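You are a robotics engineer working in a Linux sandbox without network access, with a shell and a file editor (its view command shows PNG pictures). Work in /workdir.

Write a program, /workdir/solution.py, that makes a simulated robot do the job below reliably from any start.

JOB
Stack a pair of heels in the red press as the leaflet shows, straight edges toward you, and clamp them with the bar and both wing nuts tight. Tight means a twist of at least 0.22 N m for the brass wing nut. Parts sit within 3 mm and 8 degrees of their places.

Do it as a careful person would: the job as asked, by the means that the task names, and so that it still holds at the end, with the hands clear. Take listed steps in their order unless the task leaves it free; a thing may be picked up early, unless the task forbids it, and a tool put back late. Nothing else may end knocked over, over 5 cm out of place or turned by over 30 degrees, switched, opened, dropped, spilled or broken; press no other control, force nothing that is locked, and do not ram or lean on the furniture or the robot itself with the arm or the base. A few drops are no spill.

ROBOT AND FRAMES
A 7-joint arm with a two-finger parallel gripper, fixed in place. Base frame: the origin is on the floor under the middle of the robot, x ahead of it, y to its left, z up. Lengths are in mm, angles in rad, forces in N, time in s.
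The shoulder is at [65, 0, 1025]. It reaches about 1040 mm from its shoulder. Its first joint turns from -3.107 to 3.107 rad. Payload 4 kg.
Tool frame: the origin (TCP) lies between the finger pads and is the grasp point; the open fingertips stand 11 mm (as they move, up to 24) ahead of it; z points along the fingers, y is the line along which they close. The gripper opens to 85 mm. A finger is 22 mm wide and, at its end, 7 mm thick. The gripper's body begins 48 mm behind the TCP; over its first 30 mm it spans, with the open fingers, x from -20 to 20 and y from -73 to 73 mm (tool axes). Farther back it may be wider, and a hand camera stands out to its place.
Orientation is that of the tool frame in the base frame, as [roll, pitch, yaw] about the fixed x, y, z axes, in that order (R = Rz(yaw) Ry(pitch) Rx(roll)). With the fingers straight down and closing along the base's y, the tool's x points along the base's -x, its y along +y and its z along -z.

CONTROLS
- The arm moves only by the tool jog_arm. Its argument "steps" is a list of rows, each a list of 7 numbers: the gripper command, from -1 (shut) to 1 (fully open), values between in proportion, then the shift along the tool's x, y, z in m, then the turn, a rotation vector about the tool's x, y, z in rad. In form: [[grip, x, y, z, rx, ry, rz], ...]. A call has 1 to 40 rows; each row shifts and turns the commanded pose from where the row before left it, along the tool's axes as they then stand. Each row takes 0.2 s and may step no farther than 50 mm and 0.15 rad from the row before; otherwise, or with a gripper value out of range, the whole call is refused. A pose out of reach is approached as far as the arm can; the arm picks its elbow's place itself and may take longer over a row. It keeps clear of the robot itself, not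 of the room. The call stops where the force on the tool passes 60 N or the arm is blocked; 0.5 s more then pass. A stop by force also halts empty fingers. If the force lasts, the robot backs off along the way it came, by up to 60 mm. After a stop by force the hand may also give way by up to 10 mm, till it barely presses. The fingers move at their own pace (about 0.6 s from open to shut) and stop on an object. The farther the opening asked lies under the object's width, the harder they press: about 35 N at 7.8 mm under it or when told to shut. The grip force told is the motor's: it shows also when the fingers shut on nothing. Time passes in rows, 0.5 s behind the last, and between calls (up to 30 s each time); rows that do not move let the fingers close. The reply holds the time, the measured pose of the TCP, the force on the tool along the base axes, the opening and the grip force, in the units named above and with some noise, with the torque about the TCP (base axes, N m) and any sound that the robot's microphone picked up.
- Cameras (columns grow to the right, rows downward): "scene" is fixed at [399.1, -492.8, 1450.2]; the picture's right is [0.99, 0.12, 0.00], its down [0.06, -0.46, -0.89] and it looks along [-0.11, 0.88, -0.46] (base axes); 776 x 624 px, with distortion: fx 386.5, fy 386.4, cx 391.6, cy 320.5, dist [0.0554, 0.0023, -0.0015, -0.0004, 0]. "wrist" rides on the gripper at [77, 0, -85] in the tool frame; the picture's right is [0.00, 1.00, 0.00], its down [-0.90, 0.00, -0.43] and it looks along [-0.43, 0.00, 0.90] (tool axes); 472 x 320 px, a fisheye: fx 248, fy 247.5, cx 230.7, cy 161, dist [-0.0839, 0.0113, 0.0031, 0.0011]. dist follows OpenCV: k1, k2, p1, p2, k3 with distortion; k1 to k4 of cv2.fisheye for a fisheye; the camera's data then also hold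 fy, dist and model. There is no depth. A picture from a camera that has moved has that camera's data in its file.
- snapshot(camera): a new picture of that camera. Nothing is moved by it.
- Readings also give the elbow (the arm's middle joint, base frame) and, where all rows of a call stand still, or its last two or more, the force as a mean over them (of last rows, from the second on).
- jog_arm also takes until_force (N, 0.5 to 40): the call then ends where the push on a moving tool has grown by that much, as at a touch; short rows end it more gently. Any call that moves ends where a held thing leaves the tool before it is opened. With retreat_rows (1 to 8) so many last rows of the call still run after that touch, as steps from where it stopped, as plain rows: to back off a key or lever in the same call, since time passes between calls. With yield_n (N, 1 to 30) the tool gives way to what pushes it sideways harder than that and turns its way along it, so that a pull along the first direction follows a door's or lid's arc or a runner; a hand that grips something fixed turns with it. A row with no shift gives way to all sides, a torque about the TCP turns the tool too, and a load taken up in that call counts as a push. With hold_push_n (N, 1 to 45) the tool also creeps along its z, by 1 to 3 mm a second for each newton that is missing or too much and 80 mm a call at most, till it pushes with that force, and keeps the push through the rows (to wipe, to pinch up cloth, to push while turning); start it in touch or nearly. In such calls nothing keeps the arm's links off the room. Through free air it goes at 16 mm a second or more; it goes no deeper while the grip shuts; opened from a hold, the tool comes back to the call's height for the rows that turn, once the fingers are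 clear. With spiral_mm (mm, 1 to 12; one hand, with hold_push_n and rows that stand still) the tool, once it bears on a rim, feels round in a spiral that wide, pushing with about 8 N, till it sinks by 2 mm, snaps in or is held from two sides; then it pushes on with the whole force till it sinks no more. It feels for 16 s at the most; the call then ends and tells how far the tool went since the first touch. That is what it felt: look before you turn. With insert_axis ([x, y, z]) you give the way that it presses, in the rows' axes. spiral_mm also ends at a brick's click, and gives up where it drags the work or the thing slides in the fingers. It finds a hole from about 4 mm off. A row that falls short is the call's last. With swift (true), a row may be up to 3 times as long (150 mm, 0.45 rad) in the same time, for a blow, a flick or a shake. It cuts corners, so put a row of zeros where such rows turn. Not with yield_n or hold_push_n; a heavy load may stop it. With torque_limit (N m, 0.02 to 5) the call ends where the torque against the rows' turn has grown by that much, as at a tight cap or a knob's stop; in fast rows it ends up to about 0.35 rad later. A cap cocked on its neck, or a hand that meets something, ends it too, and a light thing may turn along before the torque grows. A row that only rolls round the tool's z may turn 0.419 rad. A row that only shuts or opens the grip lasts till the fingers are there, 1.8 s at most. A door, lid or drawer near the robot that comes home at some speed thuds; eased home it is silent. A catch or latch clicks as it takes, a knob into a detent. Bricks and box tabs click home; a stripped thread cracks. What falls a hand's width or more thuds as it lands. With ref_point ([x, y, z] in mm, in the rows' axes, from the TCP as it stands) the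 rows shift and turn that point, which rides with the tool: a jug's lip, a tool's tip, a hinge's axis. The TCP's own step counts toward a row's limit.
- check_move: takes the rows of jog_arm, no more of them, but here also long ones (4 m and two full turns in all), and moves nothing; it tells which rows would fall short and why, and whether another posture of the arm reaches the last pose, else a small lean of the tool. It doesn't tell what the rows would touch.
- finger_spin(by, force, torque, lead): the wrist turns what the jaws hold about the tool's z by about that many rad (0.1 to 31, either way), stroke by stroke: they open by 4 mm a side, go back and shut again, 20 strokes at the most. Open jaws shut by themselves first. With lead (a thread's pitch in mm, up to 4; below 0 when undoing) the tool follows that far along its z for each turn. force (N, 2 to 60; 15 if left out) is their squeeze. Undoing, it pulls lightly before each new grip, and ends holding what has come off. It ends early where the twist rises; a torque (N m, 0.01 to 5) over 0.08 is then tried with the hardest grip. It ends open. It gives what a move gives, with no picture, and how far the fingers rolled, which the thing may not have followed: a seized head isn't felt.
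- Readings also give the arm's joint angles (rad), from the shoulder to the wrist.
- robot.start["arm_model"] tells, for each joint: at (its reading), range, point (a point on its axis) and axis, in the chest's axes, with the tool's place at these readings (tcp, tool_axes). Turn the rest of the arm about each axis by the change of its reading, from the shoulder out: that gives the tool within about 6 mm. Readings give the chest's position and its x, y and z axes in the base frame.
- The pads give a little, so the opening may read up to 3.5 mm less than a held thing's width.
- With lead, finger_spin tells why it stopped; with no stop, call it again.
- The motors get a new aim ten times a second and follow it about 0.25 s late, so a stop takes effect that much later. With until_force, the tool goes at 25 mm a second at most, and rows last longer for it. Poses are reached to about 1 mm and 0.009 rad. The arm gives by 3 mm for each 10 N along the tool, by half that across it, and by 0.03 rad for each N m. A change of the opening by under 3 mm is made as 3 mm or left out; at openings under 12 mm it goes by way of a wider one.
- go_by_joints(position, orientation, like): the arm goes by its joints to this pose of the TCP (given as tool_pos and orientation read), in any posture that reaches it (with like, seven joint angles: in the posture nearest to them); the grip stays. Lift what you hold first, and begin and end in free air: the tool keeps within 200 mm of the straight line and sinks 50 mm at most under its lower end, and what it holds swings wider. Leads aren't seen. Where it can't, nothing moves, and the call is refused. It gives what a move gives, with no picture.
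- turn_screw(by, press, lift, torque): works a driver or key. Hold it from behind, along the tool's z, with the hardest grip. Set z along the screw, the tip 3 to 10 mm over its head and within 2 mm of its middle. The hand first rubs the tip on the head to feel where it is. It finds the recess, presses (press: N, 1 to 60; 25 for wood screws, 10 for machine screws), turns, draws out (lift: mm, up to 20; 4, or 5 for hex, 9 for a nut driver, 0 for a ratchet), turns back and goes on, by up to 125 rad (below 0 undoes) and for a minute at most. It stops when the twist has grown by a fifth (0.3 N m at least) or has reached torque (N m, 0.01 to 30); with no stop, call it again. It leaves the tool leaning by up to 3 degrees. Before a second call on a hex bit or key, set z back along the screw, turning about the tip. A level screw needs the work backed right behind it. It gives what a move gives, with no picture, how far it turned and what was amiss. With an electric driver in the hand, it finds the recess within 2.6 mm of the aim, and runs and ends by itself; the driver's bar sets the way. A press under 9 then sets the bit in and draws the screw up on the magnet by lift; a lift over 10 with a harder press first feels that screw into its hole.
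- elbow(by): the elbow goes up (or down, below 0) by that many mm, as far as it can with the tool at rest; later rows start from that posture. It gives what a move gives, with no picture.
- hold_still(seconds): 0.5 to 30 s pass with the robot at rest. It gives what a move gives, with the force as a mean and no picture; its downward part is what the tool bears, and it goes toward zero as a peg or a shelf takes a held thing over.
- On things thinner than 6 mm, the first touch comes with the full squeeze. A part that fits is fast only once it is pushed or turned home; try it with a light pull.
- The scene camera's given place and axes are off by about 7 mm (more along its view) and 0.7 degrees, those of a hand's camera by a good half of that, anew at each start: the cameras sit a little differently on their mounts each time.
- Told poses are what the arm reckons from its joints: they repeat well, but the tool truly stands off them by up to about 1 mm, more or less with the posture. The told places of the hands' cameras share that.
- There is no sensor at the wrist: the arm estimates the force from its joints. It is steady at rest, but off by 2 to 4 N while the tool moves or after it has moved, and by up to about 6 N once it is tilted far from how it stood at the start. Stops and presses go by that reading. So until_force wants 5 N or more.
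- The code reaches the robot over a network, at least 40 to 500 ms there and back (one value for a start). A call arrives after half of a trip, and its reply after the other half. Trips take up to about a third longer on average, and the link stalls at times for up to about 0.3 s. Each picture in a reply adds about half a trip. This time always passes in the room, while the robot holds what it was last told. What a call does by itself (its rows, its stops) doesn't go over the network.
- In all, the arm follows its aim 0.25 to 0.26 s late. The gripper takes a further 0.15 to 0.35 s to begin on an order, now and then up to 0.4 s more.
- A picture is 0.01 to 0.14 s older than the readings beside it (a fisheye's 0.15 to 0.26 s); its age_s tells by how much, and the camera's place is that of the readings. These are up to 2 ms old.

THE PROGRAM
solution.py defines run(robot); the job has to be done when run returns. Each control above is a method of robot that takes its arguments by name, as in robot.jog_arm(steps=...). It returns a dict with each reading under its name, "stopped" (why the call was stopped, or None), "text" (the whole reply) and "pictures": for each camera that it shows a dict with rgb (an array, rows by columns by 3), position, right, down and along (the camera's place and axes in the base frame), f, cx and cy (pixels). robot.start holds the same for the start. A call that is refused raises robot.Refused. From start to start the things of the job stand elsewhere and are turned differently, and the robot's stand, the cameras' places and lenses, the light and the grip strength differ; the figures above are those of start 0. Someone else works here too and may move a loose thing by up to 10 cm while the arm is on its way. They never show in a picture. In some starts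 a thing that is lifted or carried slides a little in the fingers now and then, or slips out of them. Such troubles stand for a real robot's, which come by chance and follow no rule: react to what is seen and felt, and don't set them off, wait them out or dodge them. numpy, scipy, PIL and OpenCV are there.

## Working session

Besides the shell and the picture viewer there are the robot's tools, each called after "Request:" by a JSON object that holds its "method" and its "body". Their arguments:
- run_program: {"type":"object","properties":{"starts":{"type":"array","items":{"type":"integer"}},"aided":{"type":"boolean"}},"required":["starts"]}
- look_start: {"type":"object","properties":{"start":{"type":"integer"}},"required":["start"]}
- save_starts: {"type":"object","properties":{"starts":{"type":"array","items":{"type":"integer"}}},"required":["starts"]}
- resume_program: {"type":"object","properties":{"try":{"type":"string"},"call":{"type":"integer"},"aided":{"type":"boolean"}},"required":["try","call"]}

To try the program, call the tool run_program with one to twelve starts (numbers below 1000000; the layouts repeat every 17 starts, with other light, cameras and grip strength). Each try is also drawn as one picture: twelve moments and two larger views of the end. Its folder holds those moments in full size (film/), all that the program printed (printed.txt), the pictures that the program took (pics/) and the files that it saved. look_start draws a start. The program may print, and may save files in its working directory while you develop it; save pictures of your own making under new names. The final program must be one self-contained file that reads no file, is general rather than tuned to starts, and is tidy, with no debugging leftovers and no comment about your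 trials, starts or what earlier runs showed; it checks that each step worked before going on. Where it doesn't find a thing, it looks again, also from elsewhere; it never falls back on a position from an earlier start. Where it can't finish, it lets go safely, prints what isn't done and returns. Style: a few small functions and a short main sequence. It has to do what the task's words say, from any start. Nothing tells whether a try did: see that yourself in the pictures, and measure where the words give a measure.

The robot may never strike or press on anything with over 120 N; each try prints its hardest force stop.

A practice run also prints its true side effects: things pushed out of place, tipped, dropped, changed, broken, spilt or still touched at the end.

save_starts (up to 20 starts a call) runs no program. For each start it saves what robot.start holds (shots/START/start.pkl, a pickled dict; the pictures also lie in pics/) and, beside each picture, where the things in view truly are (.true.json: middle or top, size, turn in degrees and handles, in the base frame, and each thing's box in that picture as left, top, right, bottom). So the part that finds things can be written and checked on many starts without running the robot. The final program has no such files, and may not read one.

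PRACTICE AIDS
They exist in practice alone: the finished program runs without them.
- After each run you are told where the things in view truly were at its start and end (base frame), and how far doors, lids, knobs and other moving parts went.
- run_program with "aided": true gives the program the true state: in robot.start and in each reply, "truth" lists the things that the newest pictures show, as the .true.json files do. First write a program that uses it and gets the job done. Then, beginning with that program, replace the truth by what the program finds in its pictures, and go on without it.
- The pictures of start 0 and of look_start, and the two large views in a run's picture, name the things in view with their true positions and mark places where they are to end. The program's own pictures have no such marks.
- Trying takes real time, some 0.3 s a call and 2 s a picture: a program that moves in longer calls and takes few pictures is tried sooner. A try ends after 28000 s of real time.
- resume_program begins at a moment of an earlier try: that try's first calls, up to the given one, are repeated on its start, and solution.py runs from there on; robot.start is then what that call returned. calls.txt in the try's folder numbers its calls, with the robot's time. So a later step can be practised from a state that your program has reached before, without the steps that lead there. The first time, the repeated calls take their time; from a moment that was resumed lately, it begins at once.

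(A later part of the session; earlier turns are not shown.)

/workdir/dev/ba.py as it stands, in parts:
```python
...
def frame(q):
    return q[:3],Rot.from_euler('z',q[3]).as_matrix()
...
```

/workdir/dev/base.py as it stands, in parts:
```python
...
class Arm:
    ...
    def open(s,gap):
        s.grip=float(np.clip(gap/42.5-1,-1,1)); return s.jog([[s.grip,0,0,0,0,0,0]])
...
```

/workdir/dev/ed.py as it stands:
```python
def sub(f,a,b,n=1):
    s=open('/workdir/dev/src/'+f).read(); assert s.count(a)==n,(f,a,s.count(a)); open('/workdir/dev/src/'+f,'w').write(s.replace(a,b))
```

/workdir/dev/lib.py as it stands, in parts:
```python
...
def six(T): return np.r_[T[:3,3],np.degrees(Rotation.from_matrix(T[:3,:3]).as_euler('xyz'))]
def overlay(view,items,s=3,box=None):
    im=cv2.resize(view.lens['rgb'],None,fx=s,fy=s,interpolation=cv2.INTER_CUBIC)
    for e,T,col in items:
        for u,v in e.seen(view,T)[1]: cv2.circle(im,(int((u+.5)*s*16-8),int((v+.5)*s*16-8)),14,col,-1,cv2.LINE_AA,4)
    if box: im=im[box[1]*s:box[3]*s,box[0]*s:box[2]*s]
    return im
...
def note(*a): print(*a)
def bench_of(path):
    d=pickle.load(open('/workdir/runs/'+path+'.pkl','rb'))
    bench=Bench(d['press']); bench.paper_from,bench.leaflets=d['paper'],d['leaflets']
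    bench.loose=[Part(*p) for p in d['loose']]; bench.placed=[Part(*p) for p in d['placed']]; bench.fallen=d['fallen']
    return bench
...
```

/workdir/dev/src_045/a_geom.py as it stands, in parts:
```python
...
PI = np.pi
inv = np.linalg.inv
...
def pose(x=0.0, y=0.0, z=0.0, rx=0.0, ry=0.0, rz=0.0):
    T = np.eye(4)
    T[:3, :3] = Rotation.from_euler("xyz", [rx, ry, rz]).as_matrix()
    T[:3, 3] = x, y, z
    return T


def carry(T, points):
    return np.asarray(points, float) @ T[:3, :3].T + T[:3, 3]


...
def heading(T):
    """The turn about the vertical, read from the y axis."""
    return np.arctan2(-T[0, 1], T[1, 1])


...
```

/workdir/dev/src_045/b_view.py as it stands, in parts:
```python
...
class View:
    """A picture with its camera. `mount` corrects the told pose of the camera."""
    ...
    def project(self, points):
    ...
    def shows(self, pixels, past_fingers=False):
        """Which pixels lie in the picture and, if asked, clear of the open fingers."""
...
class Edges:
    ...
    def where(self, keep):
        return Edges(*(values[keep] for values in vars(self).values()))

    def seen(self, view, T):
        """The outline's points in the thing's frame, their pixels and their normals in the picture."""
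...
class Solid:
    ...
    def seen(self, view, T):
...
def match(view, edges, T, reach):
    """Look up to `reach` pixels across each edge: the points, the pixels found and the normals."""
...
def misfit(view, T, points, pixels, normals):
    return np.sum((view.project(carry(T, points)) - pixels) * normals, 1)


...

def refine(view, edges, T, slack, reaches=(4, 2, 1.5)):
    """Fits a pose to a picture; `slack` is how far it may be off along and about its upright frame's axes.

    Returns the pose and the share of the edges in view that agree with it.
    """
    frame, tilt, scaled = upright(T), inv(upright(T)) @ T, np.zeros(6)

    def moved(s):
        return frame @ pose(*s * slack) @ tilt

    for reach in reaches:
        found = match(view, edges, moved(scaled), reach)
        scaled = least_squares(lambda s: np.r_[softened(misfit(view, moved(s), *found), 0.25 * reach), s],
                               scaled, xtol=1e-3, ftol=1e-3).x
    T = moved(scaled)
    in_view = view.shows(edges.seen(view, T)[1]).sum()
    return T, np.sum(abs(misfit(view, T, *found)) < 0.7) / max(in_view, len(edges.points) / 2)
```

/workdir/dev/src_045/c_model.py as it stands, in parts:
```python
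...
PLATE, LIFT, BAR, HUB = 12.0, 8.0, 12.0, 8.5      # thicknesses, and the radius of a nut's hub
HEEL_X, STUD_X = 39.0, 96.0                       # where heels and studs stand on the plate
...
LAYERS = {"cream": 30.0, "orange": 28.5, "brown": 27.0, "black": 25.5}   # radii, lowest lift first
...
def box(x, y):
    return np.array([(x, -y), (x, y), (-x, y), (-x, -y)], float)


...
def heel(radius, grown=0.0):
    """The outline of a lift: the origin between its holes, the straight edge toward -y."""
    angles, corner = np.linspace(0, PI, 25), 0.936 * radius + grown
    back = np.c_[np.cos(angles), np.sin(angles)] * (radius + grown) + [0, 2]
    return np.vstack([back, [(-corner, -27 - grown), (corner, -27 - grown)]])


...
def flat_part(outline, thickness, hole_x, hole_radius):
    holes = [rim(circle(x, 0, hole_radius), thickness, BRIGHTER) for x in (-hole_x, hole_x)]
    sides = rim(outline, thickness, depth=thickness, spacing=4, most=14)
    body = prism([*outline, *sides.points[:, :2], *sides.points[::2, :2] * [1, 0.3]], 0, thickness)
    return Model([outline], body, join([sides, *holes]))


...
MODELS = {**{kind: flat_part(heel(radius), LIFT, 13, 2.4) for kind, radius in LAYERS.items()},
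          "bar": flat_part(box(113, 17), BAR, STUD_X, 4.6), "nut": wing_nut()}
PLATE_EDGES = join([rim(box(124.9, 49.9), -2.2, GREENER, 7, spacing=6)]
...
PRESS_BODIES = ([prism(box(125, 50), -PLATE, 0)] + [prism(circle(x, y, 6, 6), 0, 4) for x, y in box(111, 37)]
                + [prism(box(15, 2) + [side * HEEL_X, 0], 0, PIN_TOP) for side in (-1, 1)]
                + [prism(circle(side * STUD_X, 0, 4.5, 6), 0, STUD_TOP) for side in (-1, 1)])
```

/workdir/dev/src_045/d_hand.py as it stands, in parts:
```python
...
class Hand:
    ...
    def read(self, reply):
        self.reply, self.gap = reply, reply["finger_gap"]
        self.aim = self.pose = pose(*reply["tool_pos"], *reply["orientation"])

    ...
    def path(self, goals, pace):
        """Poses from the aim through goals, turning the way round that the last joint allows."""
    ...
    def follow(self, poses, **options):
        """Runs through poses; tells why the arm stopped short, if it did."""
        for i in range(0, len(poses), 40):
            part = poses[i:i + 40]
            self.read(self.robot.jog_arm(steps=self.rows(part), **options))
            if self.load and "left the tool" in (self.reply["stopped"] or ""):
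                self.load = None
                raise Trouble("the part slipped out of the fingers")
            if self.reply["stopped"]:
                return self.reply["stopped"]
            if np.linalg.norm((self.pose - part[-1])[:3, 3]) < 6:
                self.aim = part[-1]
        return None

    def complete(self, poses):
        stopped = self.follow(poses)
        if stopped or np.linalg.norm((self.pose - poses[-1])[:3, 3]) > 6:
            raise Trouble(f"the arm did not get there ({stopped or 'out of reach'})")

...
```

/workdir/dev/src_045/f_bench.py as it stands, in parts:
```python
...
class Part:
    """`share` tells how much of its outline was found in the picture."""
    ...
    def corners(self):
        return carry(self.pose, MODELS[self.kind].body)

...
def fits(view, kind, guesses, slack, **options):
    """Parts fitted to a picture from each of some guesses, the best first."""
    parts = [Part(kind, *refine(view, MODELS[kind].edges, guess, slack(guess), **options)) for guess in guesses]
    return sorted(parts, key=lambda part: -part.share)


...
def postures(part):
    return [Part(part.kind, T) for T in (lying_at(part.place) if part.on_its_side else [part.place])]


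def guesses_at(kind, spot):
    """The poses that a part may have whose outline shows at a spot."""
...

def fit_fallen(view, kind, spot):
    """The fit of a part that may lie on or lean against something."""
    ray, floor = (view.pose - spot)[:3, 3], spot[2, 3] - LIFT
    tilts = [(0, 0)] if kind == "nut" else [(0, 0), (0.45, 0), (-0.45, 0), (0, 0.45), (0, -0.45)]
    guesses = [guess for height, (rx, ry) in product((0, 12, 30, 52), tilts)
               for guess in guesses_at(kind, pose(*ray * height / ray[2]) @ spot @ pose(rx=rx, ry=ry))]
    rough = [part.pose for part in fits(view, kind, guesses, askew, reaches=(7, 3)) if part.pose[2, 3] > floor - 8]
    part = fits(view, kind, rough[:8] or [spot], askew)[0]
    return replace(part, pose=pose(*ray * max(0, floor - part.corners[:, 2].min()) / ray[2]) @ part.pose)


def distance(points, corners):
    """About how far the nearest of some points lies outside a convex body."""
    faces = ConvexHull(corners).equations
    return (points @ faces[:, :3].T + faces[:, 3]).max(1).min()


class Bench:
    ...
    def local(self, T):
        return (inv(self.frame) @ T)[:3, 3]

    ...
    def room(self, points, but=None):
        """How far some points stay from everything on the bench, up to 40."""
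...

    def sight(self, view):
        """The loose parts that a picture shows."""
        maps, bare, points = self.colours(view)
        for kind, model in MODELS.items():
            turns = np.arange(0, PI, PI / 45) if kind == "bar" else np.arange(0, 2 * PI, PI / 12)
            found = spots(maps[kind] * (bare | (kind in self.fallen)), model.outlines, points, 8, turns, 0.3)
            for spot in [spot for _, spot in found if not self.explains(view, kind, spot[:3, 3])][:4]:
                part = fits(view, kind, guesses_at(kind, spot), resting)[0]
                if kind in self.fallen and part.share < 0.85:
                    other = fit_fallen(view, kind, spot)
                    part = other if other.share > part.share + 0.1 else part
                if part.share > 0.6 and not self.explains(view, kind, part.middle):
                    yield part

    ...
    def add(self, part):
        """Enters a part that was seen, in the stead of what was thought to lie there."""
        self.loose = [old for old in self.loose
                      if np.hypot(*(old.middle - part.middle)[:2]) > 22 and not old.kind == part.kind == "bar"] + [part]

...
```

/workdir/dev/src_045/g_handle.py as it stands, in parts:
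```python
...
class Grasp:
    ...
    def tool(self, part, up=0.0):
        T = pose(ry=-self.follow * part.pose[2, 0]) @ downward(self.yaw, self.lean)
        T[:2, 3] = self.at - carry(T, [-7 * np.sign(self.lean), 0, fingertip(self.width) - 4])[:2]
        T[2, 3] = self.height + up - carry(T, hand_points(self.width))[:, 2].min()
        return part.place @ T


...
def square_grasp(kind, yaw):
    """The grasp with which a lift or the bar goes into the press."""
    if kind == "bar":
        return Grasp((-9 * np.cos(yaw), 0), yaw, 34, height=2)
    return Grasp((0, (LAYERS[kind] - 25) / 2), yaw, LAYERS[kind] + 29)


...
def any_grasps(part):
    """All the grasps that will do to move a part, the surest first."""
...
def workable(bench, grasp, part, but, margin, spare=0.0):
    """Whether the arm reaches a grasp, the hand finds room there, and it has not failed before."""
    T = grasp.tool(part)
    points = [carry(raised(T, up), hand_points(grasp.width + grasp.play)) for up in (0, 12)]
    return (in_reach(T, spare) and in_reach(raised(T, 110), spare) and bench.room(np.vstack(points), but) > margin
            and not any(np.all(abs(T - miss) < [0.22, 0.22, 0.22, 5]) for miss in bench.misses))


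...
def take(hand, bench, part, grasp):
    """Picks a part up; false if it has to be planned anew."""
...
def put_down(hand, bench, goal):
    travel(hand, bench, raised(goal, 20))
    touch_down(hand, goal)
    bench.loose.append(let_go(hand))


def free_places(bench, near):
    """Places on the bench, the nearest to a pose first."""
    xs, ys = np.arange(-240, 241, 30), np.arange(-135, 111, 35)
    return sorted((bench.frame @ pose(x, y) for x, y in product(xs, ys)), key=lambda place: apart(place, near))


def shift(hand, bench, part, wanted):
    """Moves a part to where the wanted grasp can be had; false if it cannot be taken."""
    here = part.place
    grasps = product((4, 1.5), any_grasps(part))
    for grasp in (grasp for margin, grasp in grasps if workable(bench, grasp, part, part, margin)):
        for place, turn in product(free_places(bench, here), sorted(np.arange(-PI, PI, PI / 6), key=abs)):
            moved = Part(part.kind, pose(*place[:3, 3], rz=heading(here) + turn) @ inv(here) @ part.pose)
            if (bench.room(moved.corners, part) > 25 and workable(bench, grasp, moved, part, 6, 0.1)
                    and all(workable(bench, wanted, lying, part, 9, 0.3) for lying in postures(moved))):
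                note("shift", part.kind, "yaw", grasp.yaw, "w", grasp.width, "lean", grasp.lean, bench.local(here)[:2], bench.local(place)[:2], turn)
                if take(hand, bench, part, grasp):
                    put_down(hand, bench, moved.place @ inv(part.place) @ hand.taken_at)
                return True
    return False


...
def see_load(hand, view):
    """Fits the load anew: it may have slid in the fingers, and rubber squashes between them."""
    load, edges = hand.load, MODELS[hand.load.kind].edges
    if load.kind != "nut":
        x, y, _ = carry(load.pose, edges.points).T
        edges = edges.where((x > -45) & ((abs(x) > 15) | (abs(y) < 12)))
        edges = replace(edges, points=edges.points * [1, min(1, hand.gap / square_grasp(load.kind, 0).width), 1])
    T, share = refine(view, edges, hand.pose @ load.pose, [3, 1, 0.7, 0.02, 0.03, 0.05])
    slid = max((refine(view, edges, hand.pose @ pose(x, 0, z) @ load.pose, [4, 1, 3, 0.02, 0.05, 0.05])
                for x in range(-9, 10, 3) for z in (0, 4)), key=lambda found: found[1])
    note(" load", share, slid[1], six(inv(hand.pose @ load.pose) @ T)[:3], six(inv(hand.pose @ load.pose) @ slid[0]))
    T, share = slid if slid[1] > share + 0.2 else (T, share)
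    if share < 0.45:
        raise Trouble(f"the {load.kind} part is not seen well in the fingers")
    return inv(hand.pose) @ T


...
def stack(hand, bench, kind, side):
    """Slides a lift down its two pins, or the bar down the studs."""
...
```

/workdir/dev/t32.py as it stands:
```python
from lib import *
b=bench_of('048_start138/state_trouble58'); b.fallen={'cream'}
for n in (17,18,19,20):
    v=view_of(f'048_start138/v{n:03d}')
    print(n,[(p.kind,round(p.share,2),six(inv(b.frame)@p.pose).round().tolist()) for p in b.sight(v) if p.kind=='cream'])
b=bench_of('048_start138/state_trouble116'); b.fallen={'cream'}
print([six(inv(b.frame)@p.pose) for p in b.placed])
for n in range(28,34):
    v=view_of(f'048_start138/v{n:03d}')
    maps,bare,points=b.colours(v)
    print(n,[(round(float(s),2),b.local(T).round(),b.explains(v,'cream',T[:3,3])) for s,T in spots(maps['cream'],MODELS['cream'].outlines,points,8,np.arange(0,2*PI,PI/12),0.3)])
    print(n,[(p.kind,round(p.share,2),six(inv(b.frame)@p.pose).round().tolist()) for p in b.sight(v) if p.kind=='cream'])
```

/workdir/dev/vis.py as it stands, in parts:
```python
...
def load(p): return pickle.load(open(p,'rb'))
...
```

```bash
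cd /workdir/dev && sed -n 72,110p ../runs/048_start108/notes.txt; ls ../runs/048_start108/v*line_up* | tail -22; grep -n "^27[0-4] \|^26[0-9] " ../runs/048_start108/log.txt | cut -c1-220; grep -n "^57[2-5] " ../runs/048_start132/log.txt | cut -c1-220;  grep -n "^574\|^573" ../runs/048_start132/calls.txt | cut -c1-300
```

```text
 load 0.79 0.84 [ 1.08  0.39 -0.54] [-0.15  0.39 -1.96 -0.26  0.66  0.18]
 line_up off [-0.58 -0.2  12.19  0.05  0.02  0.08] lag [0.55 0.97]
 load 0.77 0.86 [ 1.15  0.2  -0.46] [ 0.02  0.22 -1.77 -0.06  0.49  0.17]
 line_up off [ 0.    0.27 12.19  0.14  0.04  0.04] lag [0.31 0.72]
down black 1 [-0.19 -0.53  0.69  0.09 -0.02  0.04] [-1.7, 0.3, 3.8] 507.7
KEEP step8 242 511.0
near bar 0.98 [ 0.41  0.24  0.    0.    0.   -0.01]
took bar level 1.01 gap 34.0 34 at [   0. -121.   -0.    0.    0.  159.] 530.6
 load 0.54 0.79 [ 0.13 -0.7  -0.13] [-3.45  0.15 -3.7  -0.07  0.13 -0.18]
 line_up off [-4.12  0.15 31.    0.05  0.25 -0.16] lag [ 0.27 -0.44]
 load 0.46 0.77 [ 0.67 -0.65 -0.2 ] [-5.2  -0.05 -4.54 -0.    0.51 -0.22]
 line_up off [-1.63  0.58 25.91  0.11  0.63 -0.19] lag [-0.31 -0.67]
 load 0.5 0.8 [ 0.8  -0.47 -0.1 ] [-6.52  0.33 -4.34 -0.07  0.71 -0.19]
 line_up off [-1.72 -1.05 25.86 -0.19  0.2  -0.1 ] lag [ 0.84 -0.07]
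 load 0.42 0.78 [ 0.6  -0.64 -0.22] [-8.99  0.07 -3.72 -0.01  0.23 -0.21]
 line_up off [-1.55  0.3  27.02  0.11 -0.62 -0.09] lag [0.06 0.15]
 load 0.42 0.78 [ 0.68 -0.56 -0.17] [-9.    0.17 -3.67 -0.02  0.17 -0.23]
 line_up off [-0.65  0.17 25.94 -0.14 -0.17 -0.12] lag [ 0.1  -0.25]
spiral
down bar -1 [-2.3   1.2  21.95  0.22 -0.28  0.86] [0.6, -0.8, 6.3] 579.7
KEEP trouble273 273 583.4
shift bar yaw 0 w 34 lean 0 [   6.56 -121.25] [  90. -135.] -0.0
near bar 0.97 [ 0.28  0.2  -0.05  0.    0.    0.03]
took bar level 1.08 gap 34.0 34 at [   2. -120.   -0.    0.    0.  159.] 672.2
near bar 0.97 [-0.45 -0.12 -0.07  0.    0.   -0.02]
took bar level 1.08 gap 34.0 34 at [  90. -135.   -0.    0.    0.  159.] 700.0
 load 0.65 0.8 [ 0.79  0.43 -0.31] [-6.01  0.39 -1.39 -0.09 -0.2  -0.04]
 line_up off [ 0.78 -0.06 34.75  0.02 -1.15 -0.29] lag [0.37 0.15]
 load 0.69 0.79 [ 0.74  0.23 -0.2 ] [ 1.85  0.28 -0.73  0.03 -0.55 -0.07]
 line_up off [-0.38 -0.   26.26  0.07  0.34 -0.37] lag [ 0.4  -0.15]
down bar -1 [-0.49  0.48  1.66  0.01 -0.23 -0.26] [-0.5, -1.3, 2.1] 723.0
KEEP step9 330 726.4
near nut 0.81 [ 1.26  0.46  0.43 -0.07 -6.72 13.12]
near nut 0.66 [-0.1   0.19  0.58 -0.04  1.92 -1.84]
took nut level 0.68 gap 38.0 38 at [ 42.  86.   9.  90.   1. 179.] 757.6
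stand [-180.  -30.] 3.14 -0.0 [50, 50, 50, 50, 50, 50, 50, 50, 50, 50] [ 0.06  1.29  5.4  21.21  2.72 89.15] 773.6
near nut 0.81 [ 0.22  0.08 -0.03  0.    0.    0.15]
took nut level 0.93 gap 16.8 17.0 at [-182.  -29.   -0.    0.    0.   92.] 801.4
 load 0.61 0.76 [ 0.42 -0.07 -0.27] [-3.66  0.05 -4.42 -0.07  1.43  0.19]
../runs/048_start108/v037_line_up.pkl
../runs/048_start108/v038_line_up.pkl
../runs/048_start108/v039_line_up.pkl
../runs/048_start108/v040_line_up.pkl
../runs/048_start108/v045_line_up.pkl
../runs/048_start108/v046_line_up.pkl
../runs/048_start108/v047_line_up.pkl
../runs/048_start108/v050_line_up.pkl
../runs/048_start108/v051_line_up.pkl
../runs/048_start108/v052_line_up.pkl
../runs/048_start108/v055_line_up.pkl
../runs/048_start108/v056_line_up.pkl
../runs/048_start108/v057_line_up.pkl
../runs/048_start108/v058_line_up.pkl
../runs/048_start108/v059_line_up.pkl
../runs/048_start108/v068_line_up.pkl
../runs/048_start108/v069_line_up.pkl
../runs/048_start108/v075_line_up.pkl
../runs/048_start108/v076_line_up.pkl
../runs/048_start108/v084_line_up.pkl
../runs/048_start108/v085_line_up.pkl
../runs/048_start108/v086_line_up.pkl
205:261 549.4 complete<go jog n3 d[-1.3, -0.5, -0.6] {} [430.6, 301.4, 837.6] F[-0.5, -0.3, -3.3] T[-0.03, 0.0, -0.04] g34.0/42.9  []
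206:262 550.8 look<_lk jog n2 d[0.0, 0.0, 0.0] {} [430.5, 301.5, 837.9] F[-0.4, -0.3, -3.4] T[-0.02, 0.01, -0.04] g34.0/42.5  ['mean force: [-0.43, -0.35, -3.34]']
207:264 553.4 complete<go jog n3 d[-1.6, 0.9, 0.0] {} [433.2, 300.8, 838.2] F[0.5, -0.4, -1.5] T[0.0, 0.11, 0.05] g34.0/43.0  []
208:265 554.8 look<_lk jog n2 d[0.0, 0.0, 0.0] {} [433.1, 300.8, 838.4] F[0.5, -0.3, -1.6] T[0.0, 0.11, 0.04] g34.0/42.7  ['mean force: [0.53, -0.25, -1.59]']
209:267 557.5 complete<go jog n3 d[-1.9, -0.2, 0.7] {} [434.2, 299.6, 837.4] F[0.8, -0.2, -1.5] T[0.09, 0.17, 0.03] g34.0/42.8  []
210:268 558.9 look<_lk jog n2 d[-0.0, -0.0, 0.0] {} [434.2, 299.7, 837.3] F[0.8, -0.1, -1.6] T[0.08, 0.17, 0.03] g34.0/43.1  ['mean force: [0.79, -0.21, -1.57]']
211:270 562.1 feel<stack jog n18 d[0.2, 0.1, 34.0] {'until_force': 10} [434.8, 300.1, 834.9] F[-1.8, 0.4, 0.2] T[-0.23, -0.25, 0.0] g34.0/43.0 stopped in row 6: the force on the tool changed by as much as was asked; the 
212:271 579.7 stack<insist jog n2 d[-0.0, 0.0, 0.0] {'hold_push_n': 10, 'spiral_mm': 4} [433.6, 301.5, 833.3] F[0.6, -0.8, 6.3] T[-0.15, -0.01, -0.18] g34.0/42.9  ['mean force: [-0.68, -0.42, 6.53]']
213:272 581.8 complete<travel jog n5 d[-0.5, -1.1, -15.1] {} [432.7, 301.0, 845.1] F[-0.4, 1.1, -1.5] T[-0.19, 0.0, -0.21] g34.0/42.7  []
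214:273 583.4 complete<go jog n3 d[0.0, 0.0, 4.0] {} [431.7, 301.7, 840.8] F[-1.1, 1.8, -2.0] T[-0.16, -0.19, 0.08] g34.0/42.9  []
215:274 585.0 clear_hand<insist jog n3 d[0.0, 0.0, 0.0] {} [432.0, 301.6, 841.2] F[-1.0, 1.9, -2.0] T[-0.17, -0.18, 0.08] g34.0/42.9  ['mean force: [-1.0, 1.81, -2.01]']
491:572 981.2 look<_lk jog n2 d[0.0, -0.0, 0.0] {} [517.8, 152.5, 859.8] F[0.2, -0.2, 1.5] T[-0.11, -0.07, 0.23] g60.5/0.1  ['mean force: [0.13, -0.2, 1.5]']
492:574 986.1 complete<go jog n19 d[-99.9, 90.5, -121.4] {} [425.9, 46.0, 974.3] F[-0.4, 0.3, -0.6] T[-0.12, -0.02, 0.11] g60.5/0.0  []
493:575 987.2 clear_hand<insist jog n3 d[0.0, 0.0, 0.0] {} [426.0, 46.0, 974.2] F[-0.4, 0.7, -0.3] T[-0.15, -0.03, 0.08] g60.5/0.1  ['mean force: [-0.49, 0.59, -0.34]']
573:573 981.2 s snapshot
574:574 986.1 s jog_arm
```

```bash
cd /workdir/dev && cat > t33.py <<'EOF'
from lib import *
run=sys.argv[1]; ims=[]
for n in sys.argv[2:]:
    d=pickle.load(open(glob.glob(f'/workdir/runs/{run}/v{n}_*.pkl')[0],'rb')); v=View(d['pic'],d['offset'],d['mount'])
    b=bench_of(run+'/state_step8')
    g=square_grasp('bar',0); 
    for yaw in (0,):
        part=Part('bar',np.eye(4)); held=inv(square_grasp('bar',0).tool(part,0))
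    edges=MODELS['bar'].edges
    x,y,_=carry(held,edges.points).T
    edges=edges.where((x>-45)&((abs(x)>15)|(abs(y)<12)))
    T,share=refine(v,edges,d['pose']@held,[3,1,0.7,0.02,0.03,0.05])
    print(n,share,six(inv(d['pose']@held)@T))
    ims.append(overlay(v,[(edges,T,(0,255,0))],s=3,box=(130,0,340,320)))
cv2.imwrite('/tmp/a.png',np.hstack(ims)[...,::-1])
EOF
python3 t33.py 048_start108 055 058 068; sed -n 1,400p ../runs/048_start108/log.txt | grep "^27[23]"; grep -n "^27[1-3] " ../runs/048_start108/calls.txt | cut -c1-300
```

```text
055 0.5384615384615384 [-0.05 -0.7  -0.14  0.12 -1.01 -0.52]
058 0.4230769230769231 [ 0.35 -0.67 -0.21  0.14 -0.72 -0.76]
068 0.6785714285714286 [ 1.56  0.38 -0.3  -0.06 -0.82  0.12]
272 581.8 complete<travel jog n5 d[-0.5, -1.1, -15.1] {} [432.7, 301.0, 845.1] F[-0.4, 1.1, -1.5] T[-0.19, 0.0, -0.21] g34.0/42.7  []
273 583.4 complete<go jog n3 d[0.0, 0.0, 4.0] {} [431.7, 301.7, 840.8] F[-1.1, 1.8, -2.0] T[-0.16, -0.19, 0.08] g34.0/42.9  []
271:271 579.7 s jog_arm
272:272 581.8 s jog_arm
273:273 583.4 s jog_arm
```

View /tmp/a.png

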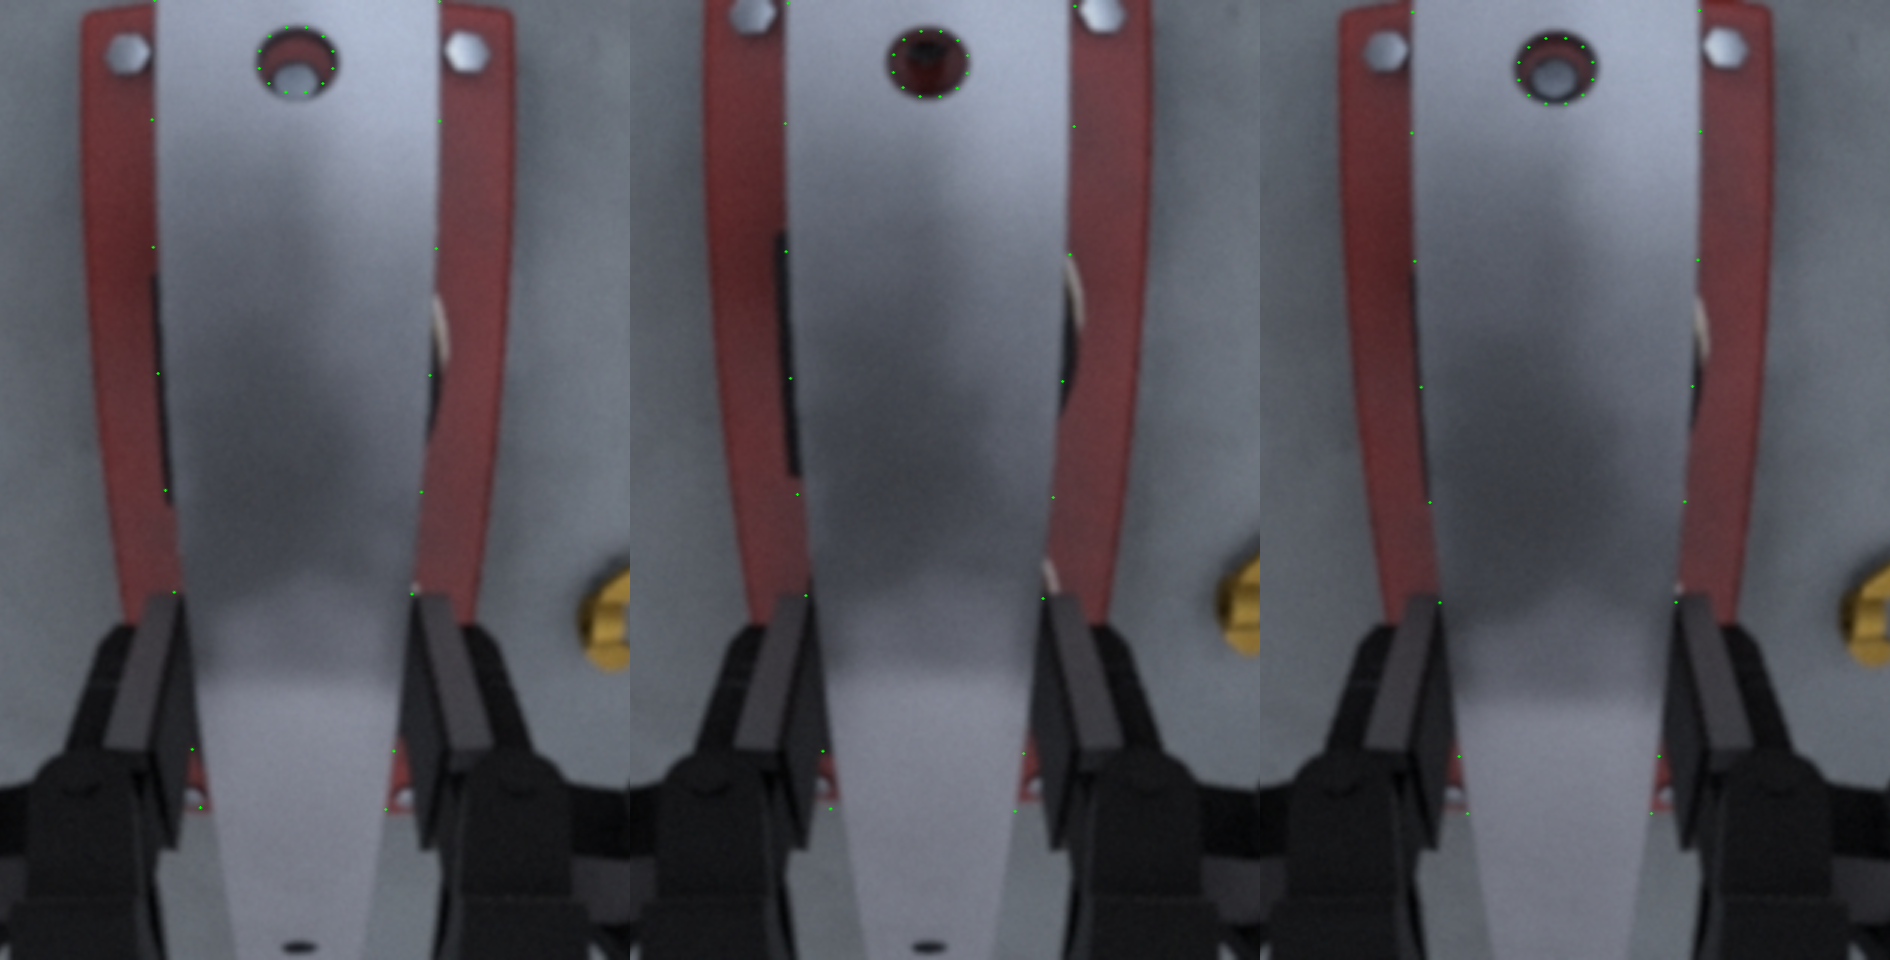

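```bash
cd /workdir/dev && cat > t33.py <<'EOF'
from lib import *
run=sys.argv[1]; ims=[]
for n in sys.argv[2:]:
    d=pickle.load(open(glob.glob(f'/workdir/runs/{run}/v{n}_*.pkl')[0],'rb')); v=View(d['pic'],d['offset'],d['mount'])
    part=Part('bar',np.eye(4)); held=inv(square_grasp('bar',0).tool(part,0))
    edges=MODELS['bar'].edges
    x,y,_=carry(held,edges.points).T
    edges=edges.where((x>-45)&((abs(x)>15)|(abs(y)<12)))
    T,share=refine(v,edges,d['pose']@held,[3,1,0.7,0.02,0.03,0.05])
    res=[refine(v, edges, d['pose'] @ pose(x, 0, z) @ held, [4, 1, 3, 0.02, 0.05, 0.05]) for x in range(-9, 10, 3) for z in (0, 4)]
    print(n,len(edges.points),share,six(inv(d['pose']@held)@T))
    for S,s in res: print('    ',round(s,2),six(inv(d['pose']@held)@S))
    S=max(res,key=lambda r:r[1])[0]
    ims.append(overlay(v,[(edges,T,(0,255,0)),(edges,S,(255,255,0))],s=5,box=(170,0,300,130)))
cv2.imwrite('/tmp/a.png',np.hstack(ims)[...,::-1])
EOF
python3 t33.py 048_start108 055 058 068
```

```text
055 36 0.5384615384615384 [-0.05 -0.7  -0.14  0.12 -1.01 -0.52]
     0.57 [ 8.2   0.05 -3.82 -0.    0.5  -0.11]
     0.53 [10.8   0.06 -4.85  0.03  0.89 -0.07]
     0.57 [ 5.35  0.05 -3.47 -0.01  0.23 -0.11]
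     0.61 [ 4.97  0.11 -4.6  -0.    0.92 -0.08]
     0.75 [ 0.82  0.12 -3.65 -0.01  0.33 -0.08]
     0.71 [ 3.47  0.07 -4.56 -0.02  0.89 -0.1 ]
     0.69 [-0.54  0.09 -3.54 -0.    0.2  -0.1 ]
     0.69 [-0.59  0.13 -4.02 -0.    0.56 -0.07]
     0.79 [-3.6   0.12 -3.6  -0.07  0.23 -0.06]
     0.79 [-3.69  0.13 -4.19 -0.06  0.69 -0.05]
     0.7 [-7.27  0.03 -3.44 -0.    0.35 -0.14]
     0.75 [-7.39  0.06 -4.29 -0.01  0.93 -0.11]
     0.78 [-9.03  0.07 -3.78 -0.01  0.24 -0.11]
     0.78 [-9.01  0.09 -4.4  -0.02  0.74 -0.09]
058 36 0.4230769230769231 [ 0.35 -0.67 -0.21  0.14 -0.72 -0.76]
     0.57 [ 8.15  0.05 -3.59 -0.03  0.23 -0.06]
     0.5 [ 8.98  0.04 -4.56 -0.01  0.87 -0.07]
     0.5 [ 6.01  0.01 -3.69  0.    0.31 -0.09]
     0.61 [ 4.69  0.05 -4.64 -0.    0.93 -0.06]
     0.61 [ 1.3   0.11 -3.71 -0.01  0.36 -0.03]
     0.61 [ 4.05  0.06 -4.68 -0.    0.97 -0.05]
     0.56 [ 0.27  0.21 -3.31 -0.06  0.07  0.03]
     0.63 [ 0.1   0.11 -4.51 -0.04  0.89 -0.05]
     0.67 [-3.95  0.14 -3.03 -0.07 -0.14 -0.  ]
     0.58 [-2.87  0.07 -4.06 -0.01  0.68 -0.05]
     0.59 [-5.79 -0.06 -2.89 -0.01 -0.22 -0.17]
     0.68 [-5.94  0.04 -3.91 -0.03  0.55 -0.08]
     0.78 [-8.99  0.04 -3.56 -0.    0.29 -0.08]
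     0.83 [-9.07  0.04 -4.24 -0.01  0.78 -0.08]
068 36 0.6785714285714286 [ 1.56  0.38 -0.3  -0.06 -0.82  0.12]
     0.64 [ 8.72  0.36 -1.65 -0.09 -0.02  0.11]
     0.64 [ 8.62  0.32 -2.47 -0.08  0.52  0.08]
     0.64 [ 5.61  0.3  -1.43 -0.09 -0.25  0.08]
     0.61 [ 6.1   0.3  -2.02 -0.08 -0.02  0.09]
     0.71 [ 1.46  0.39 -1.2  -0.06 -0.28  0.13]
     0.64 [ 3.59  0.35 -1.93 -0.08  0.06  0.11]
     0.71 [ 1.45  0.38 -1.2  -0.08 -0.28  0.12]
     0.71 [ 1.39  0.35 -1.65 -0.07 -0.    0.11]
     0.67 [-3.54  0.34 -1.37 -0.08 -0.32  0.12]
     0.67 [-3.65  0.39 -1.96 -0.09  0.12  0.17]
     0.8 [-6.13  0.37 -1.19 -0.09 -0.29  0.12]
     0.75 [-6.19  0.35 -1.73 -0.09  0.09  0.1 ]
     0.72 [-8.98  0.28 -1.52 -0.05 -0.53  0.1 ]
     0.78 [-9.02  0.26 -2.13 -0.05 -0.08  0.09]
```

View /tmp/a.png

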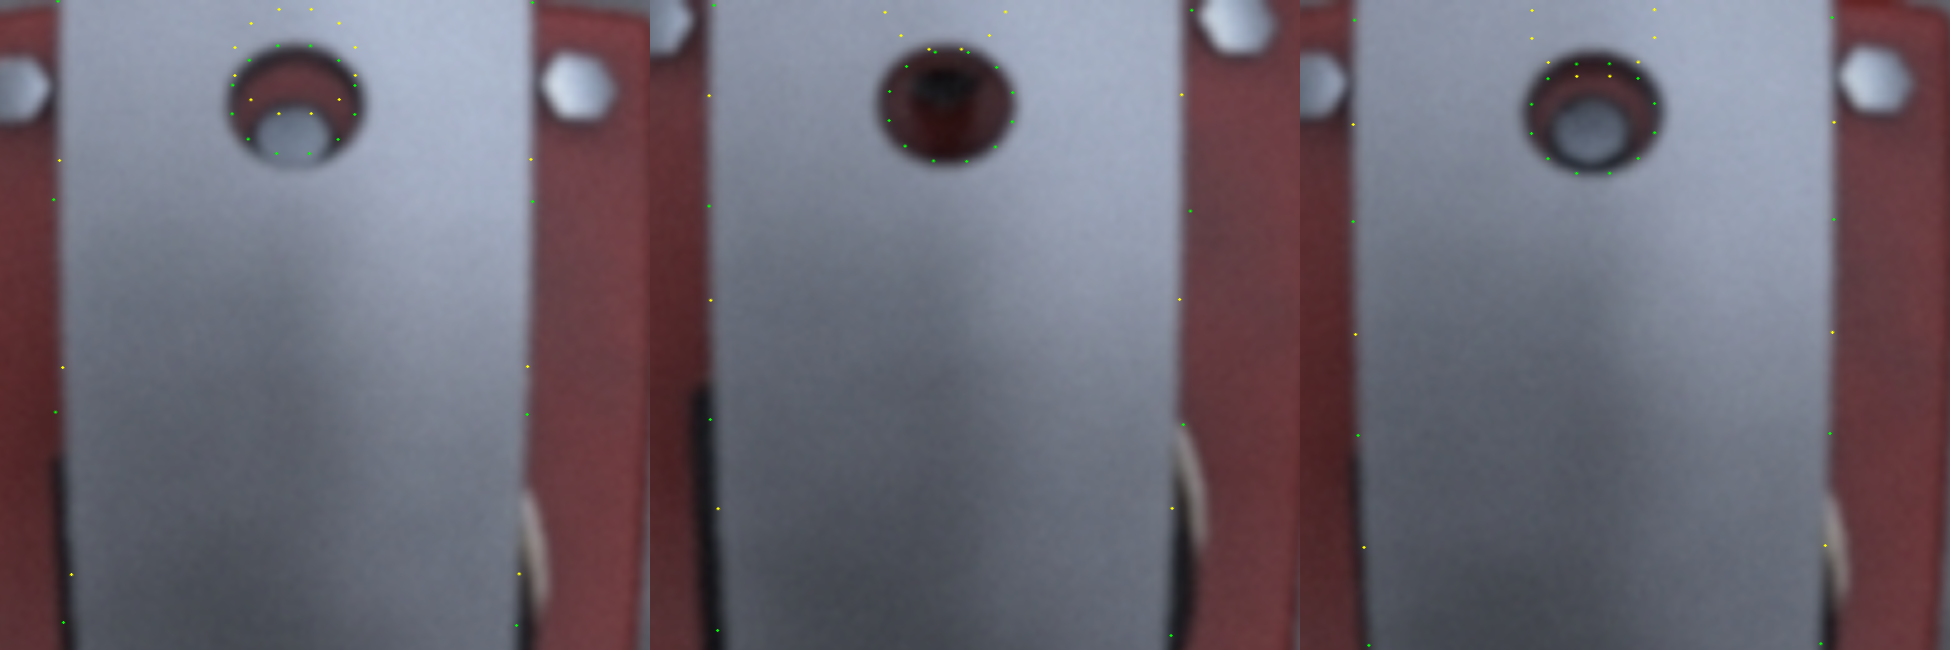

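```bash
cd /workdir/dev && cat ed.py && cat > t34.py <<'EOF'
from lib import *
import re
# radius of the bar's hole and of the lifts' holes as seen in the fingers
for run in sorted(glob.glob('/workdir/runs/04[48]_start*')):
    fs=sorted(glob.glob(run+'/v*_line_up.pkl'))
    for f in fs:
        d=pickle.load(open(f,'rb'))
        if abs(d['gap']-34)>1: continue
        v=View(d['pic'],d['offset'],d['mount'])
        held=inv(square_grasp('bar',0).tool(Part('bar',np.eye(4)),0))
        out=[]
        for r in (4.6,4.8,5.0,5.2,5.4):
            e=flat_part(box(113,17),BAR,STUD_X,r).edges
            x,y,_=carry(held,e.points).T
            e=e.where((x>-45)&((abs(x)>15)|(abs(y)<12)))
            T,share=refine(v,e,d['pose']@held,[3,1,2,0.02,0.03,0.05])
            h=e.where(e.step.any(1)); p,px,n=match(v,h,T,2)
            c=v.project(carry(T,p)); m=misfit(v,T,p,px,n)
            out.append(f'{share:.2f}/{np.mean(m):+.2f}' if len(m) else '-')
        print(run[-12:],f[-16:-12],*out,six(inv(d['pose']@held)@T)[:3]); break
EOF
python3 t34.py
```

```text
def sub(f,a,b,n=1):
    s=open('/workdir/dev/src/'+f).read(); assert s.count(a)==n,(f,a,s.count(a)); open('/workdir/dev/src/'+f,'w').write(s.replace(a,b))
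044_start102 v068 0.70/-0.55 0.75/-0.73 0.96/-0.25 0.96/+0.14 0.79/+0.58 [ 0.22  0.36 -0.38]
044_start103 v060 0.67/-0.70 0.79/-0.70 0.96/-0.22 0.96/+0.22 0.74/+0.73 [ 0.27  0.49 -0.77]
044_start104 v056 0.75/-0.64 0.75/-0.87 1.00/-0.40 0.96/-0.01 0.96/+0.39 [ 0.32 -0.24 -0.61]
044_start105 v060 0.71/-0.40 0.71/-0.70 0.89/-0.34 0.96/+0.06 0.86/+0.49 [-0.2   0.12 -0.4 ]
044_start106 v054 0.68/-0.52 0.61/-0.77 0.86/-0.27 0.93/+0.10 0.82/+0.53 [ 1.44  0.34 -1.55]
044_start109 v060 0.71/-0.57 0.71/-0.66 0.93/-0.25 1.00/+0.17 0.82/+0.64 [-0.6   0.2   0.23]
044_start110 v058 0.71/-0.69 0.79/-0.60 0.93/-0.41 0.96/-0.01 0.93/+0.40 [0.39 0.55 0.32]
048_start107 v070 0.75/-0.33 0.79/-0.83 0.96/-0.32 1.00/+0.08 0.86/+0.50 [-0.63  0.1   0.41]
048_start108 v055 0.54/-0.68 0.62/-0.56 0.73/-0.36 0.81/+0.09 0.65/+0.55 [ 0.35 -0.2  -1.99]
048_start124 v069 0.71/-0.71 0.79/-0.60 0.93/-0.29 0.96/+0.15 0.79/+0.65 [ 1.08  0.1  -0.18]
048_start132 v055 0.71/-0.37 0.79/-0.76 0.93/-0.38 1.00/+0.04 0.93/+0.47 [1.38 0.38 0.22]
048_start135 v053 0.71/-0.61 0.75/-0.74 1.00/-0.26 1.00/+0.16 0.86/+0.63 [ 0.14  0.19 -0.58]
048_start149 v055 0.68/-0.28 0.71/-0.61 0.89/-0.37 0.96/+0.08 0.86/+0.53 [ 0.42  0.38 -1.29]
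048_start161 v056 0.79/-0.80 0.96/-0.44 1.00/-0.01 0.96/+0.41 0.71/+0.93 [-0.25  0.04  1.42]
```

```bash
cd /workdir/dev && cat > t34.py <<'EOF'
from lib import *
for run in sorted(glob.glob('/workdir/runs/04[48]_start*'))[::2]:
    fs=sorted(glob.glob(run+'/v*_line_up.pkl')); done=set()
    for f in fs:
        d=pickle.load(open(f,'rb'))
        kind={59:'cream',56:'brown'}.get(round(d['gap']))
        if not kind or kind in done: continue
        done.add(kind)
        v=View(d['pic'],d['offset'],d['mount'])
        out=[]
        for r in (2.2,2.4,2.6,2.8):
          best=None
          for yaw in (0,PI):
            held=inv(square_grasp(kind,yaw).tool(Part(kind,np.eye(4)),0))
            e=flat_part(heel(LAYERS[kind]),LIFT,13,r).edges
            x,y,_=carry(held,e.points).T
            e=e.where((x>-45)&((abs(x)>15)|(abs(y)<12)))
            T,share=refine(v,e,d['pose']@held,[3,1,2,0.02,0.03,0.05])
            h=e.where(e.step.any(1)); p,px,n=match(v,h,T,2)
            m=misfit(v,T,p,px,n)
            if best is None or share>best[0]: best=(share,np.mean(m) if len(m) else 9)
          out.append('%.2f/%+.2f'%best)
        print(run[-12:],f[-16:-12],kind,*out)
EOF
python3 t34.py
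```

```text
044_start102 v017 cream 0.97/-0.34 0.98/-0.00 0.97/+0.34 0.82/+0.67
044_start102 v036 brown 0.95/-0.26 0.97/+0.08 0.93/+0.42 0.71/+0.79
044_start104 v017 cream 0.90/-0.45 0.98/-0.11 0.98/+0.22 0.88/+0.55
044_start104 v035 brown 0.91/-0.49 0.93/-0.16 0.95/+0.18 0.95/+0.52
044_start106 v017 cream 0.95/-0.48 1.00/-0.15 1.00/+0.18 0.90/+0.52
044_start106 v033 brown 0.93/-0.45 0.98/-0.12 0.98/+0.20 0.79/+0.53
044_start110 v016 cream 0.92/-0.28 0.97/+0.05 0.95/+0.40 0.73/+0.75
044_start110 v037 brown 0.95/-0.28 0.97/+0.06 0.84/+0.40 0.76/+0.75
048_start107 v017 cream 0.98/-0.38 0.98/-0.04 0.98/+0.29 0.85/+0.63
048_start107 v050 brown 0.98/-0.40 0.98/-0.06 0.98/+0.27 0.86/+0.60
048_start111 v017 cream 0.92/+0.03 0.88/+0.36 0.77/+0.71 0.67/+0.88
048_start128 v017 cream 0.95/-0.03 0.95/+0.29 0.82/+0.62 0.60/+0.95
048_start135 v017 cream 0.92/-0.39 0.97/-0.05 0.97/+0.29 0.82/+0.63
048_start135 v035 brown 0.95/-0.37 0.98/-0.02 0.95/+0.32 0.79/+0.67
048_start149 v017 cream 0.95/-0.34 1.00/-0.00 1.00/+0.33 0.85/+0.66
048_start149 v036 brown 1.00/-0.32 1.00/+0.02 0.98/+0.35 0.81/+0.69
```

```bash
cd /workdir/dev && cat > /tmp/p.py <<'EOF'
import sys; sys.path.insert(0,'/workdir/dev')
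from ed import sub
sub('c_model.py','STUD_X, 4.6)','STUD_X, 5.15)')
# fallen parts must not lie inside the plate
s=open('src/f_bench.py').read()
a=s.index('def fit_fallen'); b=s.index('def distance')
open('src/f_bench.py','w').write(s[:a]+s[b:])
sub('f_bench.py','''    def sight(self, view):''','''    def sunk(self, part):
        """Whether a part, as it was fitted, would lie inside the bench, the plate or the stack."""
        bodies = [carry(self.press, PRESS_BODIES[0])] + [placed.corners for placed in self.placed]
        return self.local(part.pose)[2] < -8 or any(distance(part.corners + [0, 0, 3], body) < -2 for body in bodies)

    def fit_fallen(self, view, kind, spot):
        """The fit of a part that may lie on or lean against something."""
        ray = (view.pose - spot)[:3, 3] / (view.pose - spot)[2, 3]
        tilts = [(0, 0)] if kind == "nut" else [(0, 0), (0.45, 0), (-0.45, 0), (0, 0.45), (0, -0.45)]
        guesses = [guess for height, (rx, ry) in product((0, 12, 21, 30, 52), tilts)
                   for guess in guesses_at(kind, pose(*ray * height) @ spot @ pose(rx=rx, ry=ry))]
        rough = [part.pose for part in fits(view, kind, guesses, askew, reaches=(7, 3)) if not self.sunk(part)]
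        part = min(fits(view, kind, rough[:8] or [spot], askew), key=self.sunk)
        return replace(part, pose=pose(*ray * max(0, self.frame[2, 3] - part.corners[:, 2].min())) @ part.pose)

    def sight(self, view):''')
sub('f_bench.py','''                if kind in self.fallen and part.share < 0.85:
                    other = fit_fallen(view, kind, spot)
                    part = other if other.share > part.share + 0.1 else part
''','''                if kind in self.fallen and (part.share < 0.85 or self.sunk(part)):
                    other = self.fit_fallen(view, kind, spot)
                    part = other if other.share > part.share + 0.1 or self.sunk(part) else part
''')
# crowded bench
sub('g_handle.py','''    grasps = product((4, 1.5), any_grasps(part))
    for grasp in (grasp for margin, grasp in grasps if workable(bench, grasp, part, part, margin)):
        for place, turn in product(free_places(bench, here), sorted(np.arange(-PI, PI, PI / 6), key=abs)):
            moved = Part(part.kind, pose(*place[:3, 3], rz=heading(here) + turn) @ inv(here) @ part.pose)
            if (bench.room(moved.corners, part) > 25 and workable(bench, grasp, moved, part, 6, 0.1)
                    and all(workable(bench, wanted, lying, part, 9, 0.3) for lying in postures(moved))):
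                note("shift", part.kind, "yaw", grasp.yaw, "w", grasp.width, "lean", grasp.lean, bench.local(here)[:2], bench.local(place)[:2], turn)
                if take(hand, bench, part, grasp):
                    put_down(hand, bench, moved.place @ inv(part.place) @ hand.taken_at)
                return True
    return False
''','''    spots = [Part(part.kind, pose(*place[:3, 3], rz=heading(here) + turn) @ inv(here) @ part.pose)
             for place, turn in product(free_places(bench, here), sorted(np.arange(-PI, PI, PI / 6), key=abs))]
    for margin, space in ((4, 25), (4, 10), (1.5, 10)):
        grasps = [grasp for grasp in any_grasps(part) if workable(bench, grasp, part, part, margin)]
        roomy = [moved for moved in spots if grasps and bench.room(moved.corners, part) > space
                 and all(workable(bench, wanted, lying, part, 2 * margin, 0.2) for lying in postures(moved))]
        for grasp, moved in product(grasps, roomy):
            if workable(bench, grasp, moved, part, margin + 2, 0.1):
                note("shift", part.kind, "yaw", grasp.yaw, "w", grasp.width, "lean", grasp.lean, bench.local(here)[:2], bench.local(moved.place)[:2], margin, space)
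                if take(hand, bench, part, grasp):
                    put_down(hand, bench, moved.place @ inv(part.place) @ hand.taken_at)
                return True
    return False
''')
sub('g_handle.py','np.arange(-240, 241, 30)','np.arange(-270, 271, 30)')
# stale aim
sub('d_hand.py','''            if np.linalg.norm((self.pose - part[-1])[:3, 3]) < 6:
''','''            if np.linalg.norm((self.pose - part[-1])[:3, 3]) < 6 and "hold_push_n" not in options:
''')
sub('d_hand.py','''        stopped = self.follow(poses)
        if stopped or np.linalg.norm((self.pose - poses[-1])[:3, 3]) > 6:
''','''        """Runs through poses, and makes up for a small miss at the end."""
        stopped = self.follow(poses)
        if not stopped and 6 <= np.linalg.norm((self.pose - poses[-1])[:3, 3]) < 15:
            stopped = self.follow(self.path(poses[-1:], 10))
        if stopped or np.linalg.norm((self.pose - poses[-1])[:3, 3]) >= 6:
''')
# load fit
sub('b_view.py','reaches=(4, 2, 1.5)):','reaches=(4, 2, 1.5), least=0.5):')
sub('b_view.py','''    Returns the pose and the share of the edges in view that agree with it.
''','''    Returns the pose and the share of the edges in view that agree with it; the `least` share counts as in view.
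''')
sub('b_view.py','len(edges.points) / 2)','least * len(edges.points))')
sub('g_handle.py','''        edges = edges.where((x > -45) & ((abs(x) > 15) | (abs(y) < 12)))
''','''        in_view = view.shows(edges.seen(view, hand.pose @ load.pose)[1])
        edges = edges.where(in_view & (x > -45) & ((abs(x) > 15) | (abs(y) < 12)))
''')
sub('g_handle.py','''[3, 1, 0.7, 0.02, 0.03, 0.05])''','''[3, 1, 0.7, 0.02, 0.03, 0.05], least=1)''')
sub('g_handle.py','''[4, 1, 3, 0.02, 0.05, 0.05])''','''[4, 1, 3, 0.02, 0.05, 0.05], least=1)''')
sub('g_handle.py','''    T, share = slid if slid[1] > share + 0.2 else (T, share)
''','''    if slid[1] > share + 0.2:
        T, share = slid
        load.pose = inv(hand.pose) @ T
''')
EOF
python3 /tmp/p.py && python3 t32.py && cat t20.py
```

```text
17 [('cream', np.float64(0.84), [15.0, -41.0, 16.0, -0.0, 7.0, 8.0])]
18 [('cream', np.float64(0.84), [-77.0, 98.0, -0.0, 0.0, 0.0, 113.0])]
19 [('cream', np.float64(0.89), [-77.0, 97.0, 0.0, 0.0, 0.0, 112.0])]
20 [('cream', np.float64(0.87), [13.0, -41.0, 9.0, -0.0, -2.0, 8.0]), ('cream', np.float64(0.79), [-68.0, 90.0, 12.0, 18.0, -5.0, -162.0])]
[array([-36.34,  -0.09,  14.33,  -0.17,  -0.43,   0.15])]
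28 [(0.8, array([ 22., -40.,   8.]), False), (0.76, array([-33.,   5.,   8.]), True)]
28 [('cream', np.float64(0.82), [18.0, -41.0, 12.0, 0.0, 5.0, 8.0])]
29 [(0.75, array([-32.,  -2.,   8.]), True)]
29 []
30 [(0.81, array([-50.,  -5.,   8.]), True)]
30 []
31 [(0.85, array([ 10., -40.,   8.]), False), (0.8, array([-47.,   5.,   8.]), True)]
31 [('cream', np.float64(0.86), [15.0, -41.0, 13.0, -1.0, -6.0, 7.0])]
32 [(0.82, array([ 22., -40.,   8.]), False), (0.76, array([-33.,   5.,   8.]), True)]
32 [('cream', np.float64(0.83), [17.0, -41.0, 12.0, 0.0, 6.0, 8.0])]
33 [(0.75, array([-32.,  -2.,   8.]), True)]
33 []
from held import *
import lib
class H: pass
log=[]
lib.note=lambda *a: log.append(a)
by={}
for h in held_views(RUNS):
    v=load(h['f']); view=View(v['pic'],v['offset'],v['mount']); kind=h['kind']
    if kind=='nut': nominal=inv(BY_HUB.tool(Part(kind,np.eye(4))))
    else: nominal=inv(square_grasp(kind,PI*(h['side']>0)).tool(Part(kind,np.eye(4))))
    nominal=pose(z=0.6,y=0.3)@nominal
    if kind=='bar' and h['run']=='025_start0': nominal=pose(12)@nominal
    hand=H(); hand.pose=v['pose']; hand.gap=v['gap']; hand.load=Part(kind,nominal)
    try: see_load(hand,view)
    except Trouble as e: pass
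    _,a,b,t,w=log[-1]; by.setdefault(kind,[]).append(a)
    if b>a+0.09: print(h['run'],os.path.basename(h['f'])[:4],kind,round(a,2),round(b,2),t,w)
for k,a in by.items(): print(k,len(a),np.quantile(a,[0,.1,.5,.9]))
```

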